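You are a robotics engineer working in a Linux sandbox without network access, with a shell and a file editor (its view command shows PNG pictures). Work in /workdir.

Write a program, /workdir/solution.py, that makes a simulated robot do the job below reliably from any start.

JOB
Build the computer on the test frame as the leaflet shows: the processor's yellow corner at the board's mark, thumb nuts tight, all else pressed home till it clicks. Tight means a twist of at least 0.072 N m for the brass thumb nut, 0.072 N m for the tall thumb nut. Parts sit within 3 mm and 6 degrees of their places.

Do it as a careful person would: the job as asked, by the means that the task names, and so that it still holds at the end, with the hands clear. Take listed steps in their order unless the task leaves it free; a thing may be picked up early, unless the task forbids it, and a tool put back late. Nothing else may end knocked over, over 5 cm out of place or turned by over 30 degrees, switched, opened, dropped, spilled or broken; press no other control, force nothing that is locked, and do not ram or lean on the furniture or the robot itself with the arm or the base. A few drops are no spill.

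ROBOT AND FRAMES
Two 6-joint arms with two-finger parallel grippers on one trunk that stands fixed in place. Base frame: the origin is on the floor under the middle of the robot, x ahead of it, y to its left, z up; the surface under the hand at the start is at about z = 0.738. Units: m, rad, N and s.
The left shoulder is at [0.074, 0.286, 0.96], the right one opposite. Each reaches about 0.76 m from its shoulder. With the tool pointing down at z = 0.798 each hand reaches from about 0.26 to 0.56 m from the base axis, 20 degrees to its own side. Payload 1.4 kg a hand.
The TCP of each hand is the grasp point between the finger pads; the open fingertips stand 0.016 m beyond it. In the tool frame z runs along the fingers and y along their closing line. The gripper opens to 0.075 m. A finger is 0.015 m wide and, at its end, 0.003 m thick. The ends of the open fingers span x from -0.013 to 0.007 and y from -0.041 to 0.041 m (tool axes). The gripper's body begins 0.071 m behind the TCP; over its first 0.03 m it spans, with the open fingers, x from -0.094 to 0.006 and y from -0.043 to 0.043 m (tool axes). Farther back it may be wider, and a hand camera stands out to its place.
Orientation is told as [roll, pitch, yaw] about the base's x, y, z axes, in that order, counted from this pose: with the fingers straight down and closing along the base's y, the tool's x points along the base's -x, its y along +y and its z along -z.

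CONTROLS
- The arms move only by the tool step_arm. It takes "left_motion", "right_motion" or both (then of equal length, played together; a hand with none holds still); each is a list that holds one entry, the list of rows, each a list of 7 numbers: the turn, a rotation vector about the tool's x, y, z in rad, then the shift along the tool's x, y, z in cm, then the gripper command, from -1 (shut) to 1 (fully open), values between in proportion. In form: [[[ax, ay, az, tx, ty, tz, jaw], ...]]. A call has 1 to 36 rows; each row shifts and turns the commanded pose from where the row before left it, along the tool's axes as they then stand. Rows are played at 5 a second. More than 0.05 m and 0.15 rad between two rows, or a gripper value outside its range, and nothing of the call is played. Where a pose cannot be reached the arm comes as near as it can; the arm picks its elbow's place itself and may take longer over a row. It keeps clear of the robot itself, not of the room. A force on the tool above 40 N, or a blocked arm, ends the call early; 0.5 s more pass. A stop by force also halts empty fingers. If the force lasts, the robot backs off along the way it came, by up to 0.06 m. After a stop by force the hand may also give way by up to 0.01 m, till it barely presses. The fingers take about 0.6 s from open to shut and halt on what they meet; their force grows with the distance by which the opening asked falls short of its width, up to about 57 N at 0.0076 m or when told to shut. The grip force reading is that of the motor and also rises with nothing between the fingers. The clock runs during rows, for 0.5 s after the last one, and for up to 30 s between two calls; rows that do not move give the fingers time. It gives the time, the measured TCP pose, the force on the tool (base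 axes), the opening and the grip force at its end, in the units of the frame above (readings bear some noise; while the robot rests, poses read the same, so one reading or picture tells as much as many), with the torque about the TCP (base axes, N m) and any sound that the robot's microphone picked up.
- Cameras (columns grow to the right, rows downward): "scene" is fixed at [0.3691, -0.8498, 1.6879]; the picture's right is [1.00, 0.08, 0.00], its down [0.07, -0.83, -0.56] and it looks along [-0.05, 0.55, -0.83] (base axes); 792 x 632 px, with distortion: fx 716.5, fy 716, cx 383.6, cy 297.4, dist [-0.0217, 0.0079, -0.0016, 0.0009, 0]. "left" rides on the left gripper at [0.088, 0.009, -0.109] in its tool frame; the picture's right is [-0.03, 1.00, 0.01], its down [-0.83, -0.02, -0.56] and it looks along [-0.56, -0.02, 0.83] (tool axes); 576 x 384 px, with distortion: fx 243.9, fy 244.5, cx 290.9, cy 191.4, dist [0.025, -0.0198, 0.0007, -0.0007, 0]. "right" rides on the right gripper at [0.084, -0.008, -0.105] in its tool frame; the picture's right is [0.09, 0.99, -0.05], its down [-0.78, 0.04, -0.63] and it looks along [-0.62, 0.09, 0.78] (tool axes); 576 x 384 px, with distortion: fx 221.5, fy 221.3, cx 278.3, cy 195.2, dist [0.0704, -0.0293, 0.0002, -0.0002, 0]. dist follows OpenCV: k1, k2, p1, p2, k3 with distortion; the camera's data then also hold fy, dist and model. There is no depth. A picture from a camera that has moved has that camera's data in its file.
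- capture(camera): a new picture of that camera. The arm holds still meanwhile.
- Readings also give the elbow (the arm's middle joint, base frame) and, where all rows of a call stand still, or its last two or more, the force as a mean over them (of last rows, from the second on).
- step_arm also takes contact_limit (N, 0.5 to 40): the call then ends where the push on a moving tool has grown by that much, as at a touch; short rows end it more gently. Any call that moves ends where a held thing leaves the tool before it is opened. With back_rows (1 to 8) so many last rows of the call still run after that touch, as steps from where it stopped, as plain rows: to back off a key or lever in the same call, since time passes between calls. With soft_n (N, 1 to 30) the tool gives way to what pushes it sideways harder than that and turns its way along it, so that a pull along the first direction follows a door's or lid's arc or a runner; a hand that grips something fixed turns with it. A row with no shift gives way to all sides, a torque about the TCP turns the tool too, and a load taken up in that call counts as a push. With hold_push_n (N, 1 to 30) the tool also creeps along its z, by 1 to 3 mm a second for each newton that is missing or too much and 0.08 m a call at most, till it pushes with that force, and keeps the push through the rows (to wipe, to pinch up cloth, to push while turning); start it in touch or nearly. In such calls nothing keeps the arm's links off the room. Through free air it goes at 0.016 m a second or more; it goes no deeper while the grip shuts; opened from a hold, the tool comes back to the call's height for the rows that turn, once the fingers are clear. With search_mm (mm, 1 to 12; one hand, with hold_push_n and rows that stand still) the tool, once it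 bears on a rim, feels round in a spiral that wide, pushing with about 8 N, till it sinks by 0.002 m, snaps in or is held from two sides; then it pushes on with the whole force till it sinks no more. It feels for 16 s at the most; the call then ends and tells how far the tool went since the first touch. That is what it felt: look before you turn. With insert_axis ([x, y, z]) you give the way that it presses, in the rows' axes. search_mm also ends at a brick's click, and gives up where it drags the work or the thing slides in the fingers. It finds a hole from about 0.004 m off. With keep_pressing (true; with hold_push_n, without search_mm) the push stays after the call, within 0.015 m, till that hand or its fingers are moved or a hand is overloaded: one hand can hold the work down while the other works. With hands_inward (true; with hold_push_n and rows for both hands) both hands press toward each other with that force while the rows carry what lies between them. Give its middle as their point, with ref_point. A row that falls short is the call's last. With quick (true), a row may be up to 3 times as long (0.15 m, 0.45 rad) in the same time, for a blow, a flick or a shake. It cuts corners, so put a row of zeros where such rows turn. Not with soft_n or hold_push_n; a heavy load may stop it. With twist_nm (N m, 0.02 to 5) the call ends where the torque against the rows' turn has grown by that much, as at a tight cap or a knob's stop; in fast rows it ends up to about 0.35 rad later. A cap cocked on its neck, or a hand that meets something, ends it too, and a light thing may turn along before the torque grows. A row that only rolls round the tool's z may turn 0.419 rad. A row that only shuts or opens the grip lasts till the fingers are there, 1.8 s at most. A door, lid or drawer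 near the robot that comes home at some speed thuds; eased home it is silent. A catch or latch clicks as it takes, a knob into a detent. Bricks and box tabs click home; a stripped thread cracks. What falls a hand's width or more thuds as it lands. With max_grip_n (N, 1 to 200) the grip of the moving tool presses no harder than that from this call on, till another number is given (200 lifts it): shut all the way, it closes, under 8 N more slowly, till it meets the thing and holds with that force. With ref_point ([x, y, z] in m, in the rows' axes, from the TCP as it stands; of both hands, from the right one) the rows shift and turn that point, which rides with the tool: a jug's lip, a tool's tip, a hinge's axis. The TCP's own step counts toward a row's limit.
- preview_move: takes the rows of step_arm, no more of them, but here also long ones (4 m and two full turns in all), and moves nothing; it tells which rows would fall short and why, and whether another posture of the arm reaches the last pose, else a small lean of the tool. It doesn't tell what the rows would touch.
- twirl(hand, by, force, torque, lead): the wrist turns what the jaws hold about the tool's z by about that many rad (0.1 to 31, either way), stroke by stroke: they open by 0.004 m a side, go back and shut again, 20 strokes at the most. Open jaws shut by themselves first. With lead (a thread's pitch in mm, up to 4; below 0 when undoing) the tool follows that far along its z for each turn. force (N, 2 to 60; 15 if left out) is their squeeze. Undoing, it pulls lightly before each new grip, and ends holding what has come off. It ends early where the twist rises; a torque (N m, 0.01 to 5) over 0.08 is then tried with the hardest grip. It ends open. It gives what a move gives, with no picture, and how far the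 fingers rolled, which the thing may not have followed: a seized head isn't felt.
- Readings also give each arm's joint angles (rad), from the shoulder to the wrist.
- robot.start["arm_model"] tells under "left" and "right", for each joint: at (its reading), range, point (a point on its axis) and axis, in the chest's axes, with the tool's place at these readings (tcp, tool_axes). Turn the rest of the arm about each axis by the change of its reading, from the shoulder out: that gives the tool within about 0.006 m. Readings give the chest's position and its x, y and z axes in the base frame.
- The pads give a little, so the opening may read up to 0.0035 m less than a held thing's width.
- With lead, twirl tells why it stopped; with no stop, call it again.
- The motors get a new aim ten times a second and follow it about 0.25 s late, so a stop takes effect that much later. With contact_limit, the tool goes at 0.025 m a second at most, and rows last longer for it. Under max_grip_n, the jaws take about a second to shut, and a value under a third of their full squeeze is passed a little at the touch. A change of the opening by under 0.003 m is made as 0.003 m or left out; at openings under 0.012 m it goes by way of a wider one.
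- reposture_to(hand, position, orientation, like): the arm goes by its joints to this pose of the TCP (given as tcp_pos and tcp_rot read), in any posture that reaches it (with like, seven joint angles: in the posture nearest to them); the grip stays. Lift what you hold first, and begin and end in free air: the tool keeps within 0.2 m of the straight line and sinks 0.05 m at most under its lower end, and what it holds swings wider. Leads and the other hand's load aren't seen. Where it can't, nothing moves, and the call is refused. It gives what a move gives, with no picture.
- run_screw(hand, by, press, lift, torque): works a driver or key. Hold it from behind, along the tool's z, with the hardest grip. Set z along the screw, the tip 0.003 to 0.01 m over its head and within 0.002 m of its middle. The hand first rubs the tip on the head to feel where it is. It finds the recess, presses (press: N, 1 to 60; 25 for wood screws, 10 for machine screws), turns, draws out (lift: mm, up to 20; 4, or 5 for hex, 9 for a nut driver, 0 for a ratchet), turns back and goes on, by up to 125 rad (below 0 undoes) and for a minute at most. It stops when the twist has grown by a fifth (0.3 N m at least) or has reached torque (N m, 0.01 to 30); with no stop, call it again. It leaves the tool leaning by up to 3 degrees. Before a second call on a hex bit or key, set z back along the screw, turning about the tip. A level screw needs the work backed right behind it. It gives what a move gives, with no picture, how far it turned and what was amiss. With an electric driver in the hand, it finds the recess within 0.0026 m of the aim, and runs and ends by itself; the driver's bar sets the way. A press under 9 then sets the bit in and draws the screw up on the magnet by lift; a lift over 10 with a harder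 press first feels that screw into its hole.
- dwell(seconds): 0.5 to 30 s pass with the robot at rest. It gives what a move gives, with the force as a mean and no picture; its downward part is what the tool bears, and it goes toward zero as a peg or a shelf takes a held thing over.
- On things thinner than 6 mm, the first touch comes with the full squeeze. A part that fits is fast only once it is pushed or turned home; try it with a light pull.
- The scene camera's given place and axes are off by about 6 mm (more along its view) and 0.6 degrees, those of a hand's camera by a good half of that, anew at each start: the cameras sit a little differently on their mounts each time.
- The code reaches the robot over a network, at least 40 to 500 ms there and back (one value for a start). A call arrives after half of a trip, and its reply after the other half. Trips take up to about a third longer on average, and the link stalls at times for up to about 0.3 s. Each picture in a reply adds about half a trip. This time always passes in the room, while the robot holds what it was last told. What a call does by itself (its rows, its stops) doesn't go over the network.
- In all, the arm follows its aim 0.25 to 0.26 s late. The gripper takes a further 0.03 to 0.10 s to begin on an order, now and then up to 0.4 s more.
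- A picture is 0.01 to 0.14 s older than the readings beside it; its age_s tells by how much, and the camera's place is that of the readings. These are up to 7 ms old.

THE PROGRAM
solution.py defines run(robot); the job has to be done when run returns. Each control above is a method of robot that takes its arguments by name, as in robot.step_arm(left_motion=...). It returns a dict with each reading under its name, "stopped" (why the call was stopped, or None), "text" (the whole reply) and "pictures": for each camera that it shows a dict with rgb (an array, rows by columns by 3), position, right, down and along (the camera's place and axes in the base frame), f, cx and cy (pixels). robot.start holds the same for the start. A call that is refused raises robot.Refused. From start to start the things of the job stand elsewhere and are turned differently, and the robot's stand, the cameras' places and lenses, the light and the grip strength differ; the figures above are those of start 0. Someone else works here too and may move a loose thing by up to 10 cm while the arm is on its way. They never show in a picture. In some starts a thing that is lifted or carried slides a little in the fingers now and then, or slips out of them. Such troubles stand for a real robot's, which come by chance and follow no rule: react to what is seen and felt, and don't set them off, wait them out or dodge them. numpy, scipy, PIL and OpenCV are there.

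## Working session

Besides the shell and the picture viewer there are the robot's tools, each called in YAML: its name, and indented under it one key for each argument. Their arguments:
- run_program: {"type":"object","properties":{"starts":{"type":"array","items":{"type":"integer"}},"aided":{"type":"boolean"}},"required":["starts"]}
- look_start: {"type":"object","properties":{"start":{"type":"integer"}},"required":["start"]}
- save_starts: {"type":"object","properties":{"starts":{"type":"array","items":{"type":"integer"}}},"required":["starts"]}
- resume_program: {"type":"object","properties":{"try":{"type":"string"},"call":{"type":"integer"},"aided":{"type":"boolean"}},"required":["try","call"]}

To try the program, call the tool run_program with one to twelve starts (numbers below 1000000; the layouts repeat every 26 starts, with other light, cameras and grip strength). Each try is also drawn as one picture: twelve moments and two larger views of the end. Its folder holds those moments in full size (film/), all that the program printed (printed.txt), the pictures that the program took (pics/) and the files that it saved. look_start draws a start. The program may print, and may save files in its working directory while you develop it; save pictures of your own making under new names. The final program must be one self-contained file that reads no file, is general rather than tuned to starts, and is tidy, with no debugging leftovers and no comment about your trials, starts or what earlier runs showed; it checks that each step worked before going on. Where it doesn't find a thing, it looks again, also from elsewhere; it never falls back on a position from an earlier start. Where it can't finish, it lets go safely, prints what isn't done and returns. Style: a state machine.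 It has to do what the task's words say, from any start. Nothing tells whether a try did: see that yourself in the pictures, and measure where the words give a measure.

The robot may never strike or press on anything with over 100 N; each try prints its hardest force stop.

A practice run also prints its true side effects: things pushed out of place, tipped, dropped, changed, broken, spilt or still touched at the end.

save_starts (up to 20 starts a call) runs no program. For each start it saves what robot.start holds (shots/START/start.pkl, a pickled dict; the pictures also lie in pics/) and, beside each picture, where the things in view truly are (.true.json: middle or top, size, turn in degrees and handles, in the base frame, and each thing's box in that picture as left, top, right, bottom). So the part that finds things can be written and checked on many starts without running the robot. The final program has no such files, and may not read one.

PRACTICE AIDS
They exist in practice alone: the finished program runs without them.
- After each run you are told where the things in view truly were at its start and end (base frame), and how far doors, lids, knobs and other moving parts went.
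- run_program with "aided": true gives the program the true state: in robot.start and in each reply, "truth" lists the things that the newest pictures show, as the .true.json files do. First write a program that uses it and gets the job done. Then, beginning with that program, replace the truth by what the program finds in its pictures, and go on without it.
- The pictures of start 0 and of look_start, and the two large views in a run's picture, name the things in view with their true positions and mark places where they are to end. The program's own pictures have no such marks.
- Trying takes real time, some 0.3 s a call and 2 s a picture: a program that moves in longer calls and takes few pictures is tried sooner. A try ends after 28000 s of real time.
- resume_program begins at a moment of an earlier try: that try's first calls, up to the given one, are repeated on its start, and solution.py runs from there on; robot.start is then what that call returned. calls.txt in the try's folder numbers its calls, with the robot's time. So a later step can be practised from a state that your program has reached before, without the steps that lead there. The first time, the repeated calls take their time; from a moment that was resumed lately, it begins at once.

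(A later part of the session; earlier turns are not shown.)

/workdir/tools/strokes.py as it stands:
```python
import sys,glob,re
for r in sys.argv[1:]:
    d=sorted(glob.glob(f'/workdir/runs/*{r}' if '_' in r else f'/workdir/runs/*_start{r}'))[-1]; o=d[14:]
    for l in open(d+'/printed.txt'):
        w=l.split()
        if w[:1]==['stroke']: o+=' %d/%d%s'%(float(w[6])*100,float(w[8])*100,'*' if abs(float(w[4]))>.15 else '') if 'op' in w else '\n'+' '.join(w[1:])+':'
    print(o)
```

```bash
cd /workdir && cat src/a_geometry* src/b_solids* src/c_parts*
```

```text
import collections
import copy
import enum
import functools
import itertools

import cv2
import numpy as np
from scipy.spatial.transform import Rotation

# ---------------------------------------------------------------------------------------------
# Poses
# ---------------------------------------------------------------------------------------------

MM = 1e-3
DEG = np.pi / 180
UP = np.array([0.0, 0.0, 1.0])


def turn(axis, angle):
    """Pose(s) turned about the x (0), y (1) or z (2) axis."""
    angle = np.asarray(angle, float)
    T = np.tile(np.eye(4), angle.shape + (1, 1))
    i, j = (axis + 1) % 3, (axis + 2) % 3
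    T[..., i, i] = T[..., j, j] = np.cos(angle)
    T[..., j, i] = np.sin(angle)
    T[..., i, j] = -T[..., j, i]
    return T


def shift(offset):
    """Pose(s) shifted by a vector."""
    offset = np.asarray(offset, float)
    T = np.tile(np.eye(4), offset.shape[:-1] + (1, 1))
    T[..., :3, 3] = offset
    return T


def pose(axes, place):
    T = shift(place)
    T[..., :3, :3] = axes
    return T


def inverse(T):
    axes = np.swapaxes(T[..., :3, :3], -1, -2)
    return pose(axes, -(axes @ T[..., :3, 3:])[..., 0])


def apply(T, points):
    """Points (n x 3) carried by pose(s) T."""
    return points @ np.swapaxes(T[..., :3, :3], -1, -2) + T[..., None, :3, 3]


def from_twist(twist):
    """Pose from a rotation vector followed by a shift."""
    return pose(cv2.Rodrigues(np.array(twist[:3], float))[0], twist[3:])


def to_twist(T):
    return np.concatenate([Rotation.from_matrix(T[..., :3, :3]).as_rotvec(), T[..., :3, 3]], -1)


def skew(v):
    return np.array([[0, -v[2], v[1]], [v[2], 0, -v[0]], [-v[1], v[0], 0]])


def adjoint(T):
    """Matrix that takes a small twist in T's own axes to the axes in which T is given."""
    A = np.zeros((6, 6))
    A[:3, :3] = A[3:, 3:] = T[:3, :3]
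    A[3:, :3] = skew(T[:3, 3]) @ T[:3, :3]
    return A


def norm(v):
    return np.sqrt(np.sum(np.square(v), -1))


def unit(v):
    return v / np.maximum(norm(v), 1e-12)[..., None]


def between(A, B, shares):
    """Poses on the straight way from A to B."""
    twist = to_twist(inverse(A) @ B)
    return np.array([A @ from_twist(twist * share) for share in shares])


def straight(A, B, step):
    """Poses after A up to B, no more than a step apart."""
    twist = to_twist(inverse(A) @ B)
    count = int(max(norm(twist[3:]), 0.2 * norm(twist[:3])) / step) + 1
    return between(A, B, np.arange(1, count + 1) / count)


def raised(T, height):
    return shift(UP * height) @ T


def yaws(count):
    return turn(2, np.arange(count) * 2 * np.pi / count)


def angle_from_up(direction):
    return np.arccos(np.clip(direction[..., 2], -1, 1))


# ---------------------------------------------------------------------------------------------
# Shapes made of convex solids, and what a ray meets on them
# ---------------------------------------------------------------------------------------------

# Material: log brightness against the table, log red/green, log blue/green; then their spreads.
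PALETTE = {
    "table": (0.00, 0.11, -0.33, 0.30, 0.035, 0.05),
    "green": (-0.72, -0.70, -0.36, 0.30, 0.28, 0.13),
    "black": (-1.20, 0.00, 0.00, 0.40, 0.08, 0.12),
    "slate": (-0.65, -0.05, 0.06, 0.28, 0.07, 0.10),
    "white": (0.15, 0.01, -0.01, 0.30, 0.06, 0.09),
    "grey": (-0.15, 0.00, 0.04, 0.30, 0.07, 0.09),
    "steel": (-0.10, -0.01, 0.00, 0.42, 0.08, 0.12),
    "fins": (-0.40, 0.00, 0.00, 0.42, 0.08, 0.12),
    "mirror": (-0.45, -0.10, -0.20, 0.55, 0.35, 0.20),
    "yellow": (-0.15, 0.25, -1.08, 0.32, 0.09, 0.28),
    "gold": (-0.35, 0.22, -0.95, 0.40, 0.10, 0.28),
    "orange": (-0.25, 0.62, -0.62, 0.35, 0.12, 0.22),
    "blades": (-0.85, 0.52, -0.45, 0.60, 0.22, 0.30),
    "brass": (-0.50, 0.26, -1.05, 0.50, 0.10, 0.33),
    "copper": (-0.60, 0.55, -0.47, 0.50, 0.16, 0.20),
    "red": (-0.70, 0.84, -0.08, 0.35, 0.20, 0.15),
    "blue": (-0.55, -0.40, 0.45, 0.30, 0.20, 0.17),
    "shade": (-0.65, 0.08, -0.17, 0.45, 0.10, 0.18),
    "finger": (-1.00, 0.03, -0.05, 0.40, 0.08, 0.12),
}
MATERIAL = {name: k for k, name in enumerate(PALETTE)}


class Solid:
    """Convex body between two rings of corners (mm)."""

    def __init__(self, lower, upper, material, smooth=False):
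        self.corners = np.vstack([lower, upper]) * MM
        self.material, self.smooth = material, smooth

    def faces(self):
        n = len(self.corners) // 2
        sides = [[k, (k + 1) % n, n + (k + 1) % n, n + k] for k in range(n)]
        return sides + [list(range(n)), list(range(n, 2 * n))]

    def edges(self):
        """Rows of two corners, the two faces that meet there, and whether the edge is sharp."""
        n = len(self.corners) // 2
        for k in range(n):
            yield k, (k + 1) % n, k, n, True
            yield n + k, n + (k + 1) % n, k, n + 1, True
            yield k, n + k, k, (k - 1) % n, not self.smooth


def prism(outline, z, material):
    rings = [[(x, y, level) for x, y in outline] for level in z]
    return Solid(*rings, material)


def box(x, y, z, material):
    """Each of x, y and z is a range, or a half size about zero."""
    x, y, z = ((-v, v) if np.isscalar(v) else v for v in (x, y, z))
    return prism([(x[0], y[0]), (x[1], y[0]), (x[1], y[1]), (x[0], y[1])], z, material)


def rod(x, y, radius, z, material, sides=12):
    """Upright cylinder, or a cone where two radii are given."""
    angles = np.arange(sides) * 2 * np.pi / sides
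    rings = [[(x + r * np.cos(a), y + r * np.sin(a), level) for a in angles]
             for r, level in zip(np.broadcast_to(radius, 2), z)]
    return Solid(*rings, material, smooth=True)


def about(middle, half):
    return middle - half, middle + half


def film(level, layer=1):
    """Height range of a mark that is printed on a surface."""
    return level, level + 0.015 * layer


class Shape:
    """The faces and edges of several solids, laid out for casting many rays at once."""

    def __init__(self, solids):
        planes, owner, ends, sides, sharp = [], [], [], [], []
        for number, solid in enumerate(solids):
            first, middle = len(planes), solid.corners.mean(0)
            for face in solid.faces():
                ring = solid.corners[face]
                normal = unit(np.cross(ring - ring[0], np.roll(ring, -1, 0) - ring[0]).sum(0))
                normal *= np.sign(normal @ (ring.mean(0) - middle))
                planes.append([*normal, normal @ ring.mean(0)])
                owner.append(number)
            for a, b, one, other, is_sharp in solid.edges():
                ends.append(solid.corners[[a, b]])
                sides.append([first + one, first + other])
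                sharp.append(is_sharp)
        self.normals, self.offsets = np.array(planes)[:, :3], np.array(planes)[:, 3]
        self.owner = np.array(owner)
        self.material = np.array([MATERIAL[s.material] for s in solids])[self.owner]
        self.ends, self.sides, self.sharp = np.array(ends), np.array(sides), np.array(sharp)
        self.corners = np.vstack([s.corners for s in solids])
        self.low, self.high = self.corners.min(0), self.corners.max(0)
        self.middle = (self.low + self.high) / 2
        self.radius = norm(self.corners - self.middle).max()
        blocks = np.array([[s.corners.min(0), s.corners.max(0)] for s in solids])
        self.blocks = blocks[np.ptp(blocks, axis=1).min(1) > 0.3 * MM]

    def scaled(self, factor):
        other = copy.copy(self)
        for name in ("offsets", "ends", "corners", "low", "high", "middle", "radius", "blocks"):
            setattr(other, name, getattr(self, name) * factor)
        return other

    def cast(self, eye, rays):
        """Nearness (1 / distance in ray lengths, 0 for a miss) and number of the face each ray meets."""
        room = self.offsets - self.normals @ eye
        front = room < 0
        count = self.owner[-1] + 1
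        usable = (np.bincount(self.owner[front], minlength=count) > 0)[self.owner]
        scaled = (self.normals / np.where(abs(room) < 1e-9, 1e-9, room)[:, None]).astype(np.float32)
        rays = rays.astype(np.float32)
        fronts, backs = np.flatnonzero(front), np.flatnonzero(~front & usable)
        if not len(fronts) or not len(rays):
            return np.zeros(len(rays)), np.zeros(len(rays), int)
        groups = [np.flatnonzero(np.diff(self.owner[f], prepend=-1)) for f in (fronts, backs)]
        crossing = rays @ scaled[fronts].T
        enter = np.minimum.reduceat(crossing, groups[0], axis=1)
        leave = np.maximum.reduceat(rays @ scaled[backs].T, groups[1], axis=1)
        enter[enter <= np.maximum(leave, 0)] = 0
        nearest = self.owner[fronts[groups[0]]][enter.argmax(1)]
        crossing[self.owner[fronts] != nearest[:, None]] = np.inf
        return enter.max(1), fronts[crossing.argmin(1)]


# ---------------------------------------------------------------------------------------------
# The kit: how each part looks (mm at full size, standing as it is built in) and how it is held
# ---------------------------------------------------------------------------------------------

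CORNERS = [(-1, -1), (1, -1), (1, 1), (-1, 1)]
STUDS = [(-78, -78), (78, -78), (78, 78), (-78, 56)]
POSTS = [(-50, 12), (40, 12)]


def frame_solids():
    solids = [box(105, 99.5, (8.1, 13.2), "slate"), box(45, (89.2, 97.3), film(13.2), "yellow")]
    for (x, y), (a, b) in zip(STUDS, CORNERS):
        solids += [rod(x, y, 3.6, (13.2, 25.2), "brass"), rod(x, y, (1.5, 1.1), (25.2, 35.5), "steel", 6),
                   rod(90 * a, 85 * b, 9, (0, 8.1), "black", 8)]
    return solids


def board_solids():
    solids = [box(85, 85, (0, 1.6), "green"),
              box(44.8, (63.5, 85), (1.6, 31.2), "mirror"), box(44.8, (63.5, 85), film(31.2), "steel"),
              box(about(-5, 23.4), about(12, 23.4), (1.6, 4.5), "white"),
              box(about(-5, 17), about(12, 17), film(4.5), "gold"),
              prism([(-37, -20), (-28, -20), (-37, -11)], film(1.6), "yellow"),
              box(about(68.5, 2.8), about(16, 15), (1.6, 6.3), "white"),
              box(about(-73, 3.7), about(2, 23.2), (1.6, 8.4), "white"),
              box(about(-73, 1), about(2, 20.5), film(8.4), "black"),
              box(7.8, about(-78, 4), (1.6, 13.3), "mirror"), box(7.8, about(-78, 4), film(13.3), "steel"),
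              box(6.3, about(-78, 2.5), film(13.3, 2), "mirror")]
    solids += [box(68.3, about(y, 3.8), (1.6, 8.3), "black") for y in (-36, -60)]
    solids += [rod(-4.3 + 10.55 * k, 52.1, 2.6, (1.6, 7.5), "steel", 8) for k in range(-3, 4)]
    for x, y in POSTS:
        solids += [rod(x, y, 4, (1.6, 12.5), "black"), rod(x, y, 1.5, (12.5, 24.5), "steel", 6)]
    for a, b in CORNERS:
        solids += [box((-5 + a * 13.1, -5 + a * 23.4), (12 + b * 20.6, 12 + b * 23.4), (4.5, 7.1), "white"),
                   box((-5 + a * 20.6, -5 + a * 23.4), (12 + b * 13.1, 12 + b * 20.6), (4.5, 7.1), "white")]
    return solids


def nut_solids(length, material):
    return [rod(0, 0, 5.8, (0, 1.7), material), rod(0, 0, 4.15, (1.7, length - 11), material),
            rod(0, 0, 6.5, (length - 11, length), material), rod(0, 0, 1.7, (-0.02, length + 0.02), "shade", 8)]


def processor_solids():
    return [box(20, 20, (0, 1.6), "green"), box(16.85, 16.85, (1.6, 4.3), "mirror"),
            box(16.85, 16.85, film(4.3), "steel"),
            prism([(-15.8, -15.8), (-7, -15.8), (-15.8, -7)], film(4.3, 2), "yellow")]


def storage_solids():
    solids = [box(6.35, 16.6, (0, 4.8), "black"), box(11, 30, (4.8, 6.5), "green"), box(11, 28, (6.5, 8.3), "copper")]
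    return solids + [box(about(5 * k, 1), 28, (8.3, 14.5), "copper") for k in range(-2, 3)]


def sink_solids():
    solids = [box(19, 19, (0, 7), "steel"), box(30.3, 30, (7, 30.3), "mirror"), box(30.3, 30, film(30.3), "fins")]
    solids += [rod(25 * a, 25 * b, (1.6, 1), (30.3, 36), "steel", 6) for a, b in CORNERS]
    for a in (-1, 1):
        solids += [box((19 * a, 53 * a), 7.8, (4.8, 6.4), "steel"), rod(45 * a, 0, 2.1, film(6.4), "shade", 8)]
    return solids


def fan_solids():
    return [box(30, 30, (0, 14), "black"), rod(0, 0, 27, film(14), "blades", 16), rod(0, 0, 11, film(14, 2), "orange")]


def guard_solids():
    solids = [box(30, 30, (5.4, 10), "white"), box(26.5, 26.5, film(10), "shade"),
              box(1, 26.5, film(10, 10), "white"), box(26.5, 1, film(10, 10), "white")]
    for k, radius in enumerate((26, 20, 13.5, 7)):
        solids += [rod(0, 0, radius + 1, film(10, 2 * k + 2), "white", 20),
                   rod(0, 0, radius - 1, film(10, 2 * k + 3), "shade", 20)]
    for a, b in CORNERS:
        solids += [box((20.5 * a, 26.5 * a), (20.5 * b, 26.5 * b), film(10, 10), "white"),
                   rod(25 * a, 25 * b, (0.9, 1.5), (0, 5.4), "white", 6)]
    return solids


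def memory_solids():
    return [box(66.7, 0.6, (0, 29.6), "green"), box(64, 3.45, (7, 31.5), "red"),
            box((-65, 7), 0.62, (0.3, 3.5), "gold"), box((10, 65), 0.62, (0.3, 3.5), "gold"),
            box((-58, -19.5), (-3.47, -3.45), (10, 26.5), "white")]


def card_solids():
    solids = [box(0.7, 34, (7.1, 46.2), "blue"), box(3.85, (-16, 6.4), (20.2, 42), "black"),
              box(5.9, (17.3, 34.9), (14.2, 30.1), "steel")]
    for start, end in ((-20, -10.2), (-7.8, 20)):
        solids += [box(0.7, (start, end), (0, 7.1), "blue"), box(0.72, (start + 1, end - 1), (0.6, 4.1), "gold")]
    return solids


def stick_solids():
    return [box(6, 2.25, (0, 11), "steel"), box(8.05, 3.85, (11, 43), "yellow")]


def tray_solids():
    return [box(78, 49.3, (0, 3.5), "grey"), box(70.5, about(39.7, 4.5), (3.5, 9), "grey"),
            box(70.5, about(6.7, 4.5), (3.5, 9), "grey"), box(about(-34, 25), about(-31.3, 4), (3.5, 9), "grey"),
            box(about(42.5, 8.5), about(-31.3, 5.2), (3.5, 12.3), "grey")]


def carrier_solids():
    return [rod(0, 0, 28, (0, 2.6), "black"), rod(0, 0, 16, (2.6, 11.1), "black")]


def finger_solids(opening):
    rings = [(14, -4.4, 6.6, 0, 2.5), (0, -16, 7.3, -0.1, 4.6), (-14, -28, 7.3, 0.6, 7.2), (-43, -70, 6.6, 4, 20)]
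    solids = []
    for side in (-1, 1):
        corners = [[(x, side * (opening / MM / 2 + y), z) for x, y in ((x0, y0), (x1, y0), (x1, y1), (x0, y1))]
                   for z, x0, x1, y0, y1 in rings]
        solids += [Solid(a, b, "finger") for a, b in zip(corners, corners[1:])]
    return solids


def palm_solids(opening):
    """Roughly, what else of a hand may hide things."""
    half = opening / MM / 2
    roots = [box((-90, 8), (side * (half - 1), side * (half + 28)), (-75, -39), "finger") for side in (-1, 1)]
    return roots + [box((-98, 8), 46, (-210, -58), "finger")]


class Grasp:
    """The jaws close on a point of the part. bite is where that point lies in the tool's axes: toward the corner
    of the fingertips that is lowest as the part is taken, standing or lying."""

    def __init__(self, point, closing, width, depth, lean, cost, lying):
        self.point, self.width, self.lean, self.cost = np.array(point) * MM, width * MM, lean, cost
        tipping = lean - lying * np.copysign(np.pi / 2, lean)
        self.bite = np.array([np.clip(2.7 * tipping, -1, 1) * (depth - 3) / 2 * (depth >= TIP) - 0.5, 0, depth]) * MM
        self.hand = closing @ turn(1, np.pi - lean) @ shift(-self.bite)

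    def tool(self, scale):
        return shift(self.point * scale) @ self.hand


def pinch(points, closings, width, depth, leans=range(-60, 61, 10), cost=0.0, lying=False):
    """Grasps from either side. A lean above zero lowers the camera; the first point is the best."""
    return [Grasp(point, closing @ side, width, depth, lean * DEG, cost + norm(np.subtract(point, points[0])) / 25, lying)
            for point in points for closing in closings for side in yaws(2) for lean in leans]


UPRIGHT, OVERTURNED = np.eye(4), turn(0, np.pi)
ON_X_FACES = [turn(1, -np.pi / 2), turn(1, np.pi / 2)]
ON_Y_FACES = [turn(0, -np.pi / 2), turn(0, np.pi / 2)]
ALONG_X, ALONG_Y, ALONG_Z = [turn(2, np.pi / 2)], [np.eye(4)], [turn(0, np.pi / 2)]
ACROSS_Z = [turn(2, np.pi / 2) @ turn(0, np.pi / 2)]
DEEP, MIDWAY, TIP, VERY_TIP, END = 4, 10, 12, 14, 16
ALL_ROUND, FINE = range(-140, 141, 10), range(-55, 56, 5)


class Kind:
    """A sort of part.

    turns: in how many ways round it fits its seat. lookalikes: turns about its middle that hardly change its
    outline. rests: how it is laid out; tumbles: how else it may lie after a fall; stable: the numbers of those
    of both in which it may be set down. perch: how high its holder keeps it (mm); wobble: how far it may tilt
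    as it lies (degrees). squeeze: grip force (N). mouth: how far above its seat it meets its guides (mm).
    handed: whether it may pass from hand to hand.
    """

    def __init__(self, name, solids, grasps=(), turns=1, lookalikes=(), rests=(UPRIGHT,), tumbles=(), stable=(0,),
                 perch=0.0, wobble=0.5, squeeze=30, mouth=0.0, clicks=True, handed=False):
        self.name, self.shape, self.grasps, self.stable = name, Shape(solids), list(grasps), stable
        self.turns, self.rests, self.usual_rests = yaws(turns), np.array([*rests, *tumbles]), len(rests)
        self.lookalikes = shift(self.shape.middle) @ np.array([UPRIGHT, *lookalikes]) @ shift(-self.shape.middle)
        self.perch, self.wobble, self.squeeze, self.mouth = perch * MM, wobble, squeeze, mouth * MM
        self.clicks, self.handed = clicks, handed
        self.presses = pinch([(0, 0, self.shape.high[2] / MM)], yaws(24)[:12], 0, END, range(-30, 61, 10))


def nut_kind(name, length, material):
    head = [(0, 0, length - 5.5)]
    grasps = (pinch(head, ALONG_Y, 12.8, MIDWAY, range(-30, 31, 10)) + pinch(head, ALONG_Y, 12.8, TIP, range(-135, 136, 5), 0.2, True)
              + pinch([(0, 0, length / 2)], ALONG_Z, length, TIP, [0], 0.6))
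    return Kind(name, nut_solids(length, material), grasps, turns=24, lookalikes=[OVERTURNED],
                rests=[ON_X_FACES[0], UPRIGHT], tumbles=[OVERTURNED], stable=(0, 1), wobble=1.5, squeeze=20, mouth=9,
                clicks=False)


FRAME = Kind("test frame", frame_solids(), lookalikes=yaws(4)[1:], wobble=0.05)
BOARD = Kind("mainboard", board_solids(),
             pinch([(x, 74.2, 21) for x in (0, -30, 30)], ALONG_Y, 21.5, DEEP)
             + pinch([(x, -36, 6) for x in (0, -30, 30, -55, 55)], ALONG_Y, 7.6, TIP, cost=1.5)
             + [grasp for x, y in POSTS for grasp in pinch([(x, y, 8.5)], yaws(16)[:8], 8, MIDWAY, cost=2)],
             wobble=0.05, squeeze=57, mouth=10.3, clicks=False)
BRASS_NUT = nut_kind("brass thumb nut", 20, "brass")
TALL_NUT = nut_kind("tall thumb nut", 36, "black")
PROCESSOR = Kind("processor", processor_solids(), pinch([(x, 0, 1.4) for x in (0, -8, 8)], ALONG_Y, 40, VERY_TIP)
                 + pinch([(0, y, 1.4) for y in (0, -8, 8)], ALONG_X, 40, VERY_TIP),
                 lookalikes=yaws(4)[1:], perch=11.2, squeeze=15, mouth=2.6, clicks=False)
STORAGE = Kind("storage module", storage_solids(), pinch([(0, y, 10.5) for y in (0, -20, 20)], ALONG_X, 22, MIDWAY)
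               + pinch([(0, 0, 10)], ALONG_Y, 60, MIDWAY, cost=0.5), turns=2, mouth=4.5)
SINK = Kind("heat sink", sink_solids(), pinch([(0, 0, 22)], ALONG_X + ALONG_Y, 60.4, DEEP)
            + [grasp for way in yaws(4)[:2] for x in (-22, 22)
               for grasp in pinch(apply(way, [(x, 0, 23)]), [way], 60.4, MIDWAY, FINE, 1)],
            turns=2, squeeze=40, mouth=10.8, clicks=False)
FAN = Kind("cooling fan", fan_solids(), pinch([(x, 0, 8.5) for x in (0, -12, 12, -24, 24)], ALONG_Y, 60, MIDWAY, FINE),
           turns=4, mouth=5.7)
GUARD = Kind("fan guard", guard_solids(), pinch([(x, 0, 8) for x in (0, -12, 12, -24, 24)], ALONG_Y, 60, VERY_TIP, FINE),
             turns=4, squeeze=20, mouth=5.4)
MEMORY = Kind("memory module", memory_solids(), pinch([(x, 0, 23) for x in (0, -25, 25)], ALONG_Y, 6.9, DEEP)
              + pinch([(x, 0, 25) for x in (0, -45, 45, -58, 58)], ALONG_Y, 6.9, MIDWAY, range(-65, 66, 10), 0.2)
              + [grasp for x in (-48, 48) for grasp in pinch([(x, 0, 15.7)], ACROSS_Z, 31.5, VERY_TIP, ALL_ROUND, 3, True)],
              lookalikes=yaws(2)[1:], tumbles=ON_Y_FACES, stable=(), perch=3.5, squeeze=40, mouth=6, handed=True)
STICK = Kind("boot stick", stick_solids(), pinch([(0, 0, 33)], ALONG_Y, 7.7, DEEP) + pinch([(0, 0, 33)], ALONG_X, 16.1, DEEP)
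             + pinch([(0, 0, z) for z in (37, 14)], ALONG_X, 16.1, VERY_TIP, ALL_ROUND, 0.5, True),
             turns=2, tumbles=ON_Y_FACES[:1], stable=(0, 1), perch=3.5, mouth=10, handed=True)
CARD = Kind("network card", card_solids(), pinch([(0, -4, 34)], ALONG_X, 7.7, DEEP) + pinch([(0, -5, 36)], ALONG_X, 7.7, MIDWAY, cost=0.2)
            + [grasp for x in (-4, 4) for grasp in pinch([(x, 26.1, 22.1)], ALONG_Y + ALONG_Z, 16.8, VERY_TIP, ALL_ROUND, 1, True)],
            lookalikes=[turn(1, np.pi)], rests=ON_X_FACES, stable=(0, 1), wobble=5, mouth=6.5, handed=True)
TRAY = Kind("slotted stand", tray_solids(), lookalikes=yaws(2)[1:], wobble=0.05)
CARRIER = Kind("chip carrier", carrier_solids())
NUTS = (BRASS_NUT, TALL_NUT)
KIT = [FRAME, BOARD, GUARD, CARD, FAN, STORAGE, SINK, TRAY, MEMORY, MEMORY, STICK, PROCESSOR, CARRIER,
       *[BRASS_NUT] * 4, *[TALL_NUT] * 2]
```

```bash
cd /workdir && python tools/brief.py 6 11 16; python tools/strokes.py 6 11 16
```

```text
045_start6
t0 : SURV@2 {scale 0.943 missing ['memory module']}
t124 mainbo: TAKE@50 0.5 L-20[0,74,21]= h-1.6 INSE@66 pk(1.9) CHEC@77 s(0°,0.3,1.8) s(0°,0.6,1.2) s(0°,0.6,1.3) {check: the mainboard does not sit on its seat} RECO@83 FIND@87 {found [450. 8. 791.] up [0. 0. 1.] w0.61 cinf} TAKE@91 0.1 L0[0,74,21]= h-0. INSE@104 pk(1.6) CHEC@115 s(0°,0.5,1.4) s(0°,0.4,0.5)
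t242 brass : FIND@118 {found [332. 146. 757.] up [1. 0. 0.] w0.59 c419} TAKE@122 3.8 L55[0,0,14]=~7 h1.1 INSE@133 pk(8.8,2.3) CHEC@147 s(2°,1.5,2.3) TIGH@148 {stroke right 0.0 200.0} CHEC@218 s(0°,1.6,2.1) s(0°,1.8,1.8) s(0°,0.9,1.4) {check: the brass thumb nut does not sit on its seat} RECO@223 FIND@227 {found [440. -94. 788.] up [0. 0. 1.] w0.50 c134} TAKE@231 0.0 R0[0,0,14]= h-0.5 INSE@245 pk(0.3) CHEC@256 s(1°,0.6,0.7) TIGH@257 {stroke right 10.0 200.0} CHEC@327 s(2°,0.4,0.1) FIND@328 {found [370. 196. 758.] up [1. 0. 0.] w0.65 c408} TAKE@332 4.3 L55[0,0,14]=~7 h-0.5 INSE@344 {insert: the mainboard does not show where it was} RECO@348 FIND@359 {found [362. 292. 758.] up [ 1. -0. -0.] w0.62 c441} TAKE@363 2.8 L55[0,0,14]= h-0.2 INSE@374 {insert: the mainboard does not show where it was} RECO@382 INSE@389 pk(0.2,8.9,8.8,8.8,2.5) CHEC@414 s(2°,2.2,2.5) s(1°,0.8,2.6) TIGH@417 {stroke right 40.0 100.0} <stopped in row 7 (right hand): the held thing left the tool;> {tighten: the right arm was stopped: stopped in row 7 (right hand): the} RECO@526 {END @533 t1080 real977}
045_start11
t0 : SURV@2 {scale 0.974 missing []}
t113 mainbo: TAKE@51 1.6 L40[0,74,21]= h-0.5 INSE@66 pk(28x:10.6,7.9,6.4,6.6,12.9) {insert: the mainboard does not go into its seat} RECO@177 FINI@184 {END @184 t293 real305}
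045_start16
t0 : SURV@2 {scale 0.926 missing []}
t121 mainbo: TAKE@50 13.3 L40[0,74,21]_L30[0,-36,6]= h0.2 SET_@62 TAKE@73 9.2 L30[0,-36,6]= h0.6 INSE@89 pk(1) CHEC@100 s(0°,1.1,0.9)
t195 brass : FIND@101 {found [350. 120. 746.] up [ 1. 0. -0.] w0.53 c703} TAKE@105 2.1 L-45[0,0,14]= h0.3 INSE@117 pk(24x:10.7,10.5,9.9,8.5,2.5) CHEC@199 s(4°,1.4,2.4) TIGH@200 {stroke left 10.0 200.0} CHEC@268 s(1°,2.0,2.6) s(1°,1.4,2.3) s(1°,1.1,1.4) {check: the brass thumb nut does not sit on its seat} RECO@273 FIND@277 {found [469. 156. 775.] up [-0. -0. 1.] w0.48 c143} TAKE@281 0.0 L0[0,0,14]= h-0.2 INSE@294 pk(1) CHEC@305 s(1°,0.3,0.7) TIGH@306 {stroke left 0.0 200.0} CHEC@374 s(1°,0.5,-0.1) FIND@375 {found [322. 168. 745.] up [ 1. -0. 0.] w0.70 c656} TAKE@379 2.3 L55[0,0,14]= h0.4 INSE@394 pk(2.9) CHEC@405 s(1°,0.6,3.2) TIGH@406 {stroke right 10.0 200.0} CHEC@472 s(1°,2.5,2.8) s(1°,1.9,2.5) s(1°,0.7,2.2) {check: the brass thumb nut does not sit on its seat} RECO@477 FIND@481 {found [408. 10. 775.] up [ 0. -0. 1.] w0.47 c104} TAKE@486 0.0 R0[0,0,14]= h1.3 INSE@501 pk(1.8) CHEC@512 s(1°,0.4,1.7) TIGH@513 {stroke right 10.0 200.0} CHEC@583 s(0°,0.6,-0.2) FIND@584 {found [ 305. -190. 745.] up [ 1. -0. 0.] w0.56 c253} TAKE@588 5.2 R-90[0,0,14]_R55[0,0,14]= h-0.3 SET_@599 TAKE@608 2.3 R55[0,0,14]= h-1.9 INSE@627 pk(8.5,8.4,3) CHEC@644 s(0°,1.4,3.4) TIGH@645 {stroke right 40.0 120.0} CHEC@748 s(1°,4.7,2.1) s(1°,1.5,1.8) s(0°,0.6,0.2) FIND@753 {found [475. 373. 745.] up [1. 0. 0.] w0.71 c501} TAKE@757 2.2 L55[0,0,14]= h-0.1 INSE@773 pk(8.7,3) CHEC@788 s(1°,0.5,3.1) TIGH@789 {stroke left 35.0 120.0} CHEC@895 s(2°,2.5,2.2) s(1°,0.6,1.3) s(0°,0.6,0.4)
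t1708 proces: TAKE@900 1.6 R40[0,0,1]= h0.1 INSE@917 pk(0.9) CHEC@929 s(1°,1.8,1.0)
t1754 storag: TAKE@930 1.0 R30[0,0,10]= h-0.2 INSE@944 pk(1) <snap> F24 CHEC@965 s(1°,0.8,0.3)
t1800 heat s: TAKE@966 1.3 R40[0,0,22]= h0.1 INSE@983 pk(-0.2) CHEC@994 s(2°,1.7,-0.1)
t1837 tall t: FIND@995 {found [404. 372. 746.] up [ 1. -0. 0.] w0.69 c619} TAKE@999 2.6 L65[0,0,30]= h0.2 INSE@1011 pk(2.7) CHEC@1022 s(2°,1.5,2.8) TIGH@1023 {stroke left 30.0 150.0} CHEC@1108 s(1°,2.9,2.2) s(1°,0.9,1.3) s(0°,1.3,0.6) FIND@1113 {found [ 407. -218. 746.] up [1. 0. 0.] w0.66 c457} TAKE@1117 3.0 R-45[0,0,30]= h-0.4 INSE@1132 pk(8.5,8.5,2) CHEC@1149 s(0°,0.6,2.6) TIGH@1150 {stroke left 30.0 130.0} CHEC@1247 s(1°,2.5,2.3) s(1°,1.1,1.4) s(0°,0.1,0.2)
t2345 coolin: TAKE@1252 7.1 R20[0,0,8]_R40[0,0,8]= h2.8 SET_@1269 TAKE@1279 5.8 R0[0,0,8]_R40[0,0,8]= h0. SET_@1292 TAKE@1301 5.7 R0[0,0,8]_R40[0,0,8]= h1.7 SET_@1313 TAKE@1322 5.8 R0[0,0,8]_R40[0,0,8]= h0.7 SET_@1335 TAKE@1344 3.2 R35[0,0,8]= h3.1 INSE@1365 pk(5.8,4.6,-0.6) <snap> F24 CHEC@1392 s(5°,2.0,-1.6) s(5°,2.0,-1.5) s(1°,1.0,0.1)
t2544 fan gu: TAKE@1398 1.3 R40[0,0,8]= h-0.4 INSE@1413 pk(2.4) <snap> F24 CHEC@1432 s(0°,0.2,1.2) s(0°,0.1,1.2) s(0°,0.1,1.2)
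t2610 memory: TAKE@1438 6.5 R30[25,0,23]= h-3.1 INSE@1459 {insert: the mainboard does not show where it was} RECO@1463 <thud, thud> <thud, thud> HAND@1470 INSE@1493 pk(1.7) <stopped in row 1 (left hand): the arm was blocked; the comma> {insert: the left arm was stopped: stopped in row 1 (left hand): the ar} F24 RECO@1510 INSE@1518 pk(1) <left hand out of reach, approached as far as the arm can: ro> {insert: the left arm was stopped: out of reach} F33 RECO@1539 {END @1546 t2789 real2734}
045_start6
right 0.0 200.0: 42/11 47/12 27/9 31/8 64/14* 58/14 55/14* 61/13 56/13* 58/10 73/37 58/34* 76/36* 62/34*
right 10.0 200.0: 38/35* 35/33* 35/32* 29/27* 32/30* 26/25* 32/30* 25/23* 24/22* 22/19* 25/23* 20/18* 19/17* 22/19*
right 40.0 100.0: 330/12 269/12* 258/11* 249/16* 212/15* 382/18* 243/17* 213/14* 207/17* 327/16* 446/25* 332/15* 427/23* 310/18* 349/24* 256/18* 277/16* 374/20* 279/19* 291/17* 371/20* 345/17* 371/18 315/29*
045_start11
045_start16
left 10.0 200.0: 12/10 7/6* 10/9 12/12 15/15 19/18* 10/9 7/5* 11/10 15/15 15/14 26/25 48/44 43/41*
left 0.0 200.0: 72/37* 79/41* 73/38* 52/25* 66/28* 61/22* 45/20* 61/19* 43/18* 55/17* 73/17* 59/13* 39/11* 57/11*
right 10.0 200.0: 5/3 8/7 9/8 6/6 11/11 10/9 9/8 13/13 11/9* 7/5 11/9* 18/16* 31/28 33/30
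right 10.0 200.0: 28/28 31/32* 30/28* 33/30* 25/23* 24/22* 23/21* 22/20* 26/23* 24/20* 20/17* 14/12* 21/17* 19/18*
right 40.0 120.0: 470/15 246/5 266/9 63/1 304/5* 297/13 514/19 200/7* 270/10* 302/9* 29/0 230/2* 245/10 109/9 46/1 250/11* 21/4 157/8 18/1 12/6* 212/12* 0/3* -78/8*
left 35.0 120.0: 233/2* 115/8 309/15* 138/10* 205/7 89/10 4/10 145/10 101/13 -9/7 110/14 35/10 72/10 137/8 122/12 -49/2 -125/7 133/6 -37/1 20/3* -1/9* -53/8* 42/12*
left 30.0 150.0: 173/11 60/4 -81/-5 60/4 96/4 59/1 37/7 118/4 59/4* 64/9 -128/-2 -113/2* -47/4 62/5 57/9* -8/7 19/7 128/23
left 30.0 130.0: 93/9 108/12 -17/7 12/7 -87/5 -3/7* -100/3* 50/7* -14/4 126/13 59/13 57/8 62/8 100/16* 51/11 -18/2 74/16 14/9* 48/32 105/17* 55/17*
```

```bash
cd /workdir && cat src/g_arm* src/h_world*
```

```text
# ---------------------------------------------------------------------------------------------
# One arm: where it truly is, and how to move it against its friction
# ---------------------------------------------------------------------------------------------

FULL_OPENING = 0.075
ROW_SHIFT, ROW_TURN, ROWS_PER_CALL = 0.045, 0.135, 36
JOINT_SIGNS = {"left": np.array([-1, 1, 1, 1, 1, 1]), "right": np.array([1, 1, 1, 1, -1, -1])}
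JOINT_ZEROS = np.array([0, 0, 1, 1, 1, 0]) * np.pi / 2
BIAS_LIMITS = np.array([4, 16, 18, 15, 12, 6]) * 1e-3
POSE_NOISE = (1.3, 0.16)  # of the tool's turn (rad) and place (m), for each radian of noise in the joint angles
GREY_PATCH = np.array([(6, y, z) for y in range(-30, 31, 2) for z in range(-85, -74, 2)]) * MM


class Setback(Exception):
    """A step did not work out and has to be tried again."""


def camera_pose(picture):
    u, _, v = np.linalg.svd(np.c_[picture["right"], picture["down"], picture["along"]])
    return pose(u @ v, picture["position"])


class Arm:
    """q holds the angles that the motors read. All poses passed in or out are true ones."""

    UNFORESEEN = np.array([1.6, 0.7, 0.8, 1.1, 1.0, 0.8]) * 1e-3

    def __init__(self, robot, hand, belief, trunk):
        self.robot, self.hand, self.trunk = robot, hand, trunk
        self.base = UnknownPose(belief, inverse(trunk.T) @ shift(SHOULDER[hand]), spread((0.3, 0.3, 0.05), 2))
        self.mount = UnknownPose(belief, np.eye(4), spread(0.4, 4.0))
        self.offsets = Unknown(belief, np.zeros(6), [0.015, 0.015, 0.015, 0.035, 0.035, 0.035])
        self.sag = Unknown(belief, np.array([0, 0.8, 0.8, 5, 3, 0]) * 1e-3, np.array([0, 0.4, 0.5, 2, 3, 0]) * 1e-3)
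        self.lash = Unknown(belief, np.array([2.8, 1.2, 0.1, 0.3, 0.8, 0.8]) * 1e-3, 0.5e-3)
        self.unforeseen = Unknown(belief, np.zeros(6), self.UNFORESEEN)
        self.side, self.bias, self.effort, self.band_gain = np.zeros(6), np.zeros(6), np.zeros(6), np.ones(6)
        self.q, self.heard, self.jaws, self.squeeze = None, "", FULL_OPENING, 200
        self.take(robot.start)
        self.command, self.stopped = self.read_pose(), False
        picture = self.capture()
        self.mount.T = inverse(self.command) @ camera_pose(picture)
        view = View(picture, 1, None)
        grey = view.rgb[view.cells(view.project(apply(inverse(self.mount.T), GREY_PATCH)))].mean(0)
        self.tint = (grey / grey.mean()) ** 0.9
        self.wood = View(picture, self.tint, None).wood

    def read_pose(self):
        axes = Rotation.from_euler("xyz", self.reply[self.hand + "_tcp_rot"]).as_matrix()
        return pose(axes, self.reply[self.hand + "_tcp_pos"]) @ DOWN

    def take(self, reply):
        """Note a reply. Its coarse joint angles are refined by its tool pose."""
        self.reply, self.opening = reply, reply[self.hand + "_opening"]
        self.heard += reply["text"]
        q = (np.delete(reply[self.hand + "_joint angles"], 2) - JOINT_ZEROS) * JOINT_SIGNS[self.hand]
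        J, miss = jacobian(self.hand, q), to_twist(inverse(tool_pose(self.hand, q)) @ self.read_pose())
        q = q + J.T @ np.linalg.solve(J @ J.T + np.diag(np.repeat(POSE_NOISE, 3) ** 2), miss)
        if self.q is not None:
            moved = q - self.q
            self.side = np.clip(self.side + moved / 0.004, -1, 1)
            self.fade(np.exp(-abs(moved) / np.array([0.02, 0.15, 0.15, 0.15, 0.15, 0.15]) - 0.05))
        self.q = q

    def fade(self, kept):
        """Keep only these shares of the errors that belong to one posture."""
        self.unforeseen.value *= kept
        self.unforeseen.derive(kept[:, None] * self.unforeseen.J)
        self.unforeseen.loosen(np.diag((1 - kept ** 2) * self.UNFORESEEN ** 2))

    def capture(self):
        return self.robot.capture(camera=self.hand)["pictures"][self.hand]

    def errors(self, q, side):
        """True angles less read ones."""
        load = gravity_torques(self.hand, q) - self.effort
        return self.offsets.value + self.sag.value * load - self.lash.value * side + self.unforeseen.value

    def footing(self):
        return self.trunk.placed() @ self.base.placed() @ shift(-SHOULDER[self.hand])

    def placed(self):
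        true = self.q + self.errors(self.q, self.side)
        J = (self.offsets.J + (gravity_torques(self.hand, self.q) - self.effort)[:, None] * self.sag.J
             - self.side[:, None] * self.lash.J + self.unforeseen.J)
        return self.footing() @ Placed(tool_pose(self.hand, true), jacobian(self.hand, true) @ J)

    @property
    def T(self):
        return self.pose_at(self.q + self.errors(self.q, self.side))

    def camera(self):
        return self.placed() @ self.mount.placed()

    def pose_at(self, angles):
        return self.footing().T @ tool_pose(self.hand, angles)

    def angles(self, T):
        return joints_for(self.hand, inverse(self.footing().T) @ T)[0]

    def room(self, T):
        """The room (rad) that is left to the arm's limits at pose(s) T."""
        q, room = joints_for(self.hand, inverse(self.footing().T) @ T)
        q = q - self.offsets.value
        return np.minimum(room, np.minimum(q - LOWEST, HIGHEST - q).min(-1))

    def nearest(self, T):
        """Pose(s) as close to T as the arm's limits allow."""
        return self.pose_at(np.clip(self.angles(T), LOWEST + self.offsets.value + 0.02, HIGHEST + self.offsets.value - 0.02))

    def unswung(self, T, point):
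        """T tipped a little about a point, so that the first joint, which has much play, need not move."""
        def tipped(angle):
            return shift(point) @ from_twist(np.r_[angle * outward, 0, 0, 0]) @ shift(-point) @ T

        outward, swing = unit((point - SHOULDER[self.hand]) * (1, 1, 0)), self.angles(T)[0]
        angle = 0.01 * (self.angles(self.T)[0] - swing) / (self.angles(tipped(0.01))[0] - swing)
        return tipped(angle) if abs(angle) < 0.025 else T

    def nodded(self, T, heights):
        """T raised by the second joint alone, which leaves the others at rest."""
        reach = norm((T[:3, 3] - SHOULDER[self.hand])[:2])
        return self.pose_at(self.angles(T) - np.outer(heights, np.eye(6)[1]) / reach)

    def band(self, q):
        """How far the command has to lead a joint to keep it sliding."""
        load = abs(gravity_torques(self.hand, q) - self.effort)
        return self.band_gain * (np.array([3.8, 2, 1, 6.5, 7, 6.5]) + np.array([0, 1.1, 1, 1, 1, 0]) * load) * 1e-3

    def send(self, commands, quick=False):
        """Play rows that take the commanded pose through these joint angles."""
        aims, last = [], joints_for(self.hand, self.command)[0]
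        for q in np.clip(commands, LOWEST + 0.005, HIGHEST - 0.005):
            for count in itertools.count(1):
                poses = tool_pose(self.hand, np.linspace(last, q, count + 1))
                steps = to_twist(inverse(poses[:-1]) @ poses[1:])
                if norm(steps[:, :3]).max() < ROW_TURN * (3 if quick else 1) and norm(steps[:, 3:]).max() < ROW_SHIFT:
                    break
            aims += list(poses[1:])
            last = q
        for first in range(0, len(aims), ROWS_PER_CALL):
            rows = []
            for aim in aims[first:first + ROWS_PER_CALL]:
                step = to_twist(inverse(self.command) @ aim)
                step = np.r_[step[:3].round(3), step[3:].round(4)]
                self.command = self.command @ from_twist(step)
                rows.append([*step[:3].tolist(), *(step[3:] * 100).tolist(), 2 * self.jaws / FULL_OPENING - 1])
            self.take(self.robot.step_arm(**{self.hand + "_motion": [rows]}, max_grip_n=self.squeeze, quick=quick))
            if self.reply["stopped"] or "out of reach" in self.reply["text"]:
                why = self.reply["stopped"] or "out of reach"
                self.command, self.effort, self.stopped = tool_pose(self.hand, self.q), np.zeros(6), True
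                raise Setback(f"the {self.hand} arm was stopped: {why}")

    def resync(self):
        """Make sure of the commanded pose after the robot has moved it by itself."""
        here = tool_pose(self.hand, self.q)
        self.take(self.robot.reposture_to(
            hand=self.hand, position=here[:3, 3].tolist(),
            orientation=Rotation.from_matrix((here @ DOWN)[:3, :3]).as_euler("xyz").tolist(),
            like=np.insert(self.q * JOINT_SIGNS[self.hand] + JOINT_ZEROS, 2, 0).tolist()))
        self.command, self.stopped = here, False

    def course(self, poses):
        """Commands that lead the joints through poses; the angles to be read at the end; and how far each joint will
        have gone by then since it last turned back."""
        self.effort = np.zeros(6)
        last, side = self.q + self.errors(self.q, self.side), self.side
        strain = np.clip((joints_for(self.hand, self.command)[0] - self.q - self.bias) / self.band(self.q), -1, 1)
        commands, travel = [], np.zeros(6)
        for true in self.angles(np.array(poses)):
            step, last = true - last, true
            travel = np.where(step * travel < 0, 0, travel) + step
            strain, side = (np.clip(state + step / 0.0015, -1, 1) for state in (strain, side))
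            q = true - self.errors(true, side)
            strain[0] *= abs(travel[0]) > 0.0005
            commands.append(q + self.bias + self.band(q) * strain)
        return commands, q, travel

    def follow(self, poses, free=True, quick=False):
        """Go through poses, one a row. In free air, learn from what is left of the way."""
        commands, q, travel = self.course(poses)
        self.send(commands, quick)
        if free:
            miss = np.clip(q - self.q, -0.02, 0.02) * (abs(travel) > 0.003)
            self.bias = np.clip(self.bias + 0.3 * miss, -BIAS_LIMITS, BIAS_LIMITS)
            lagging = np.clip(miss * np.sign(travel) / self.band(q), -1, 1) * (abs(travel) > 0.01)
            self.band_gain = np.clip(self.band_gain + 0.05 * lagging, 0.5, 1.8)

    def line(self, T, step=0.015, free=True):
        self.follow(straight(self.T, T, step), free)

    def settle(self, T, aside, above, tries=6):
        """Correct until the tool rests at T, within so many millimetres."""
        for _ in range(tries):
            here = self.T
            miss = (here[:3, 3] - T[:3, 3]) / (aside, aside, above)
            if norm(miss) < MM and norm(to_twist(inverse(here) @ T)[:3]) < 0.012:
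                return
            self.follow([T])

    def exert(self, T, force, point, before=()):
        """Push with a force at a point, about a pose that is reached through some others."""
        commands, true = self.course(before)[0] if len(before) else [], self.angles(T)
        J = jacobian(self.hand, true)
        self.effort = J.T @ (np.array([np.cross(point - T[:3, 3], force), force]) @ T[:3, :3]).ravel()
        yielding = np.clip(3 * np.linalg.solve(J, np.r_[0, 0, 0, unit(force) @ T[:3, :3]]), -1, 1)
        self.send([*commands, true - self.errors(true, self.side) + self.bias + self.band(true) * yielding + self.effort / STIFFNESS])

    def relax(self):
        """Take the strain out of the joints, so that a jolt does not move them."""
        self.effort = np.zeros(6)
        self.send([self.q + self.bias])

    def grip(self, opening, squeeze=200):
        self.jaws, self.squeeze = float(np.clip(opening, 0, FULL_OPENING)), squeeze
        self.send([joints_for(self.hand, self.command)[0]])


# ---------------------------------------------------------------------------------------------
# What is known of the things on the table, kept up to date from the hands' pictures
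# ---------------------------------------------------------------------------------------------

class Thing:
    """A part whose pose is kept against its parent: the table, an arm or another thing. No parent: not found."""

    def __init__(self, world, kind):
        self.world, self.kind = world, kind
        self.parent, self.grasp, self.hint, self.seated = None, None, None, False
        self.pose = UnknownPose(world.belief, np.eye(4), 0.0)
        self.evidence, self.looks, self.failures = np.zeros(len(kind.lookalikes)), 0, collections.Counter()

    def placed(self):
        return self.parent.placed() @ self.pose.placed()

    @property
    def T(self):
        return self.parent.T @ self.pose.T

    @property
    def found(self):
        return self.parent.found if isinstance(self.parent, Thing) else self.parent is not None

    @property
    def shape(self):
        return self.kind.shape.scaled(self.world.size)

    @property
    def middle(self):
        return apply(self.T, self.shape.middle[None])[0]

    @property
    def lookalikes(self):
        return pose(self.kind.lookalikes[:, :3, :3], self.kind.lookalikes[:, :3, 3] * self.world.size)

    @property
    def certainty(self):
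        """How strong the evidence is that the part lies this way round."""
        return -self.evidence[1:].max(initial=-np.inf)

    def attach(self, parent, placed=None, covariance=0.0):
        self.pose.assign(parent.placed().inverse() @ (placed or self.placed()), covariance)
        self.parent = parent

    def lose(self):
        """Forget the pose, but for a hint of where to look."""
        self.hint, self.parent = self.T, None

    def relabel(self, turned):
        """Give the part other axes of its own, without moving it."""
        self.pose.assign(self.pose.placed() @ turned, 0.0)

    def play(self, axes, degrees, millimetres):
        return play(self.T, axes, degrees, millimetres)

    def freedom(self):
        """How the part may have moved unnoticed: sliding between the fingers, or on what it lies on."""
        if isinstance(self.parent, Arm):
            return self.play(self.parent.T @ shift((0, 0, 0.01)), (1.5, 8, 1.5), (3, 0.4, 3))
        if self.seated and self.kind is not BOARD:
            return self.play(shift(self.middle), 0.01, (0.15, 0.15, 0.01))
        tilt = 1.5 if isinstance(self.parent, Thing) else self.kind.wobble
        return self.play(shift(self.middle), (tilt, tilt, 5), (4, 4, min(tilt, 1)))


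class World:
    def __init__(self, robot, kinds):
        self.belief = Belief()
        trunk = UnknownPose(self.belief, shift((0, 0, 0.9)), spread((0.7, 1, 0), 0))
        self.arms = [Arm(robot, hand, self.belief, trunk) for hand in SHOULDER]
        self.scale = Unknown(self.belief, [0.97], 0.04)
        self.table = UnknownPose(self.belief, shift((0, 0, 0.74)), spread(0, (0, 0, 8)))
        self.things = [Thing(self, kind) for kind in kinds]
        self.chart = None

    @property
    def size(self):
        return self.scale.value[0]

    @property
    def level(self):
        return self.table.T[2, 3]

    def sized(self, place):
        """A shift given in mm at full size."""
        offset = np.array(place) * MM
        return Placed(shift(offset * self.size), np.outer(np.r_[0, 0, 0, offset], self.scale.J))

    def known(self, but=()):
        return [thing for thing in self.things if thing.found and thing not in but]

    def of_kind(self, *kinds):
        return [thing for thing in self.things if thing.kind in kinds]

    def held_by(self, arm):
        return next((thing for thing in self.things if thing.parent is arm), None)

    def other(self, arm):
        return self.arms[arm is self.arms[0]]

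    def bodies(self, view, but=()):
        """Shapes and poses, in the camera's axes, of all that may show in a view."""
        eye = inverse(view.arm.T @ view.arm.mount.T)
        hands = [(shape, eye @ arm.T) for arm, shape in view.hands]
        return hands + [(thing.shape, eye @ thing.T) for thing in self.known(but)]

    def look(self, arm):
        """A new picture, with the arms as they stand now."""
        view = View(arm.capture(), arm.tint, arm.wood)
        arm.wood = view.wood
        view.hands = [(copy.copy(one), Shape(finger_solids(one.opening) + palm_solids(one.opening))) for one in (arm, self.other(arm))]
        view.arm = view.hands[0][0]
        return view

    def seen_from(self, view, placed):
        """A pose in the camera's axes. A kit that is larger than believed looks nearer."""
        seen = view.arm.camera().inverse() @ placed
        seen.J[3:] -= np.outer(seen.T[:3, 3] @ seen.T[:3, :3] / self.size, self.scale.J)
        return seen

    def reading(self, seen, fit):
        """A fit as a measurement for the filter."""
        damping = np.linalg.inv(self.belief.covariance(seen.J) + spread(2, 3)) * 0.1
        miss = to_twist(inverse(seen.T) @ fit.pose) + np.linalg.solve(fit.information + damping, fit.gradient)
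        return seen.J, miss, fit.information / 4

    def learn(self, J, miss, information):
        self.belief.update(J, miss, information / max(1, self.belief.surprise(J, miss, information) / 14) ** 2)

    def see_fingers(self, view):
        """The fingers in a picture tell where the camera sits on the hand."""
        seen = view.arm.mount.placed().inverse()
        fit = Fit(view, Shape(finger_solids(view.arm.opening)), seen.T, self.belief.covariance(seen.J) + spread(0.3, 1),
                  [(Shape(palm_solids(view.arm.opening)), seen.T)], (12, 6, 3, 2))
        self.last = fit, 0, 0  #DBG
        if fit.quality > 0.55:
            J, miss, information = self.reading(seen, fit)
            self.learn(J, miss, blunted(information, play(np.eye(4), shift((0, 0, 0.012)), 1.2, 0.4)))

    def tell_apart(self, view, thing, fit, doubt, others):
        """Add to the evidence on which way round a thing lies, and return the fit for the likeliest way."""
        fits = [fit] + [Fit(view, thing.shape, fit.pose @ turned, doubt, others, (5, 3, 2)) for turned in thing.lookalikes[1:]]
        thing.evidence += lookalike_evidence(view, thing.shape, [one.pose for one in fits], others)
        thing.evidence += [one.quality * min(fit.length, 150) for one in fits]
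        best = thing.evidence.argmax()
        thing.relabel(thing.lookalikes[best])
        thing.evidence = np.roll(thing.evidence, -best) - thing.evidence[best]
        return fits[best]

    def track(self, view, thing):
        """Refine a thing's pose. True: it is there; False: it is not; None: the view does not show its place."""
        held, freedom = isinstance(thing.parent, Arm), thing.freedom()
        seen, shape, others = self.seen_from(view, thing.placed()), thing.shape, self.bodies(view, [thing])
        doubt = 2 * self.belief.covariance(seen.J) + spread(0.3, 0.5)
        fit = search(view, shape, seen.T, doubt, others)
        if fit.length < 15:
            return None
        if fit.quality < 0.55 or self.belief.surprise(*self.reading(seen, fit)) > 12:
            moved = search(view, shape, fit.pose, doubt + freedom, others)
            fit = moved if moved.quality > fit.quality + (0.1 if held else 0.02) else fit
        self.last = fit, self.belief.surprise(*self.reading(seen, fit)), self.reading(seen, fit)[1]  #DBG
        if fit.quality < 0.4:
            return False
        if not held and thing.certainty < 400:
            fit = self.tell_apart(view, thing, fit, doubt + 0.1 * freedom, others)
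        J, miss, information = self.reading(self.seen_from(view, thing.placed()), fit)
        for share in (0.03, 0.2, 1, 4):
            if fit.quality > 0.5 and self.belief.surprise(J, miss, information) > 14:
                thing.pose.loosen(share * freedom)
                thing.looks = 0
        thing.looks = thing.looks + 1 if held else 1
        self.learn(J, miss, information / thing.looks ** 2)
        return True
```

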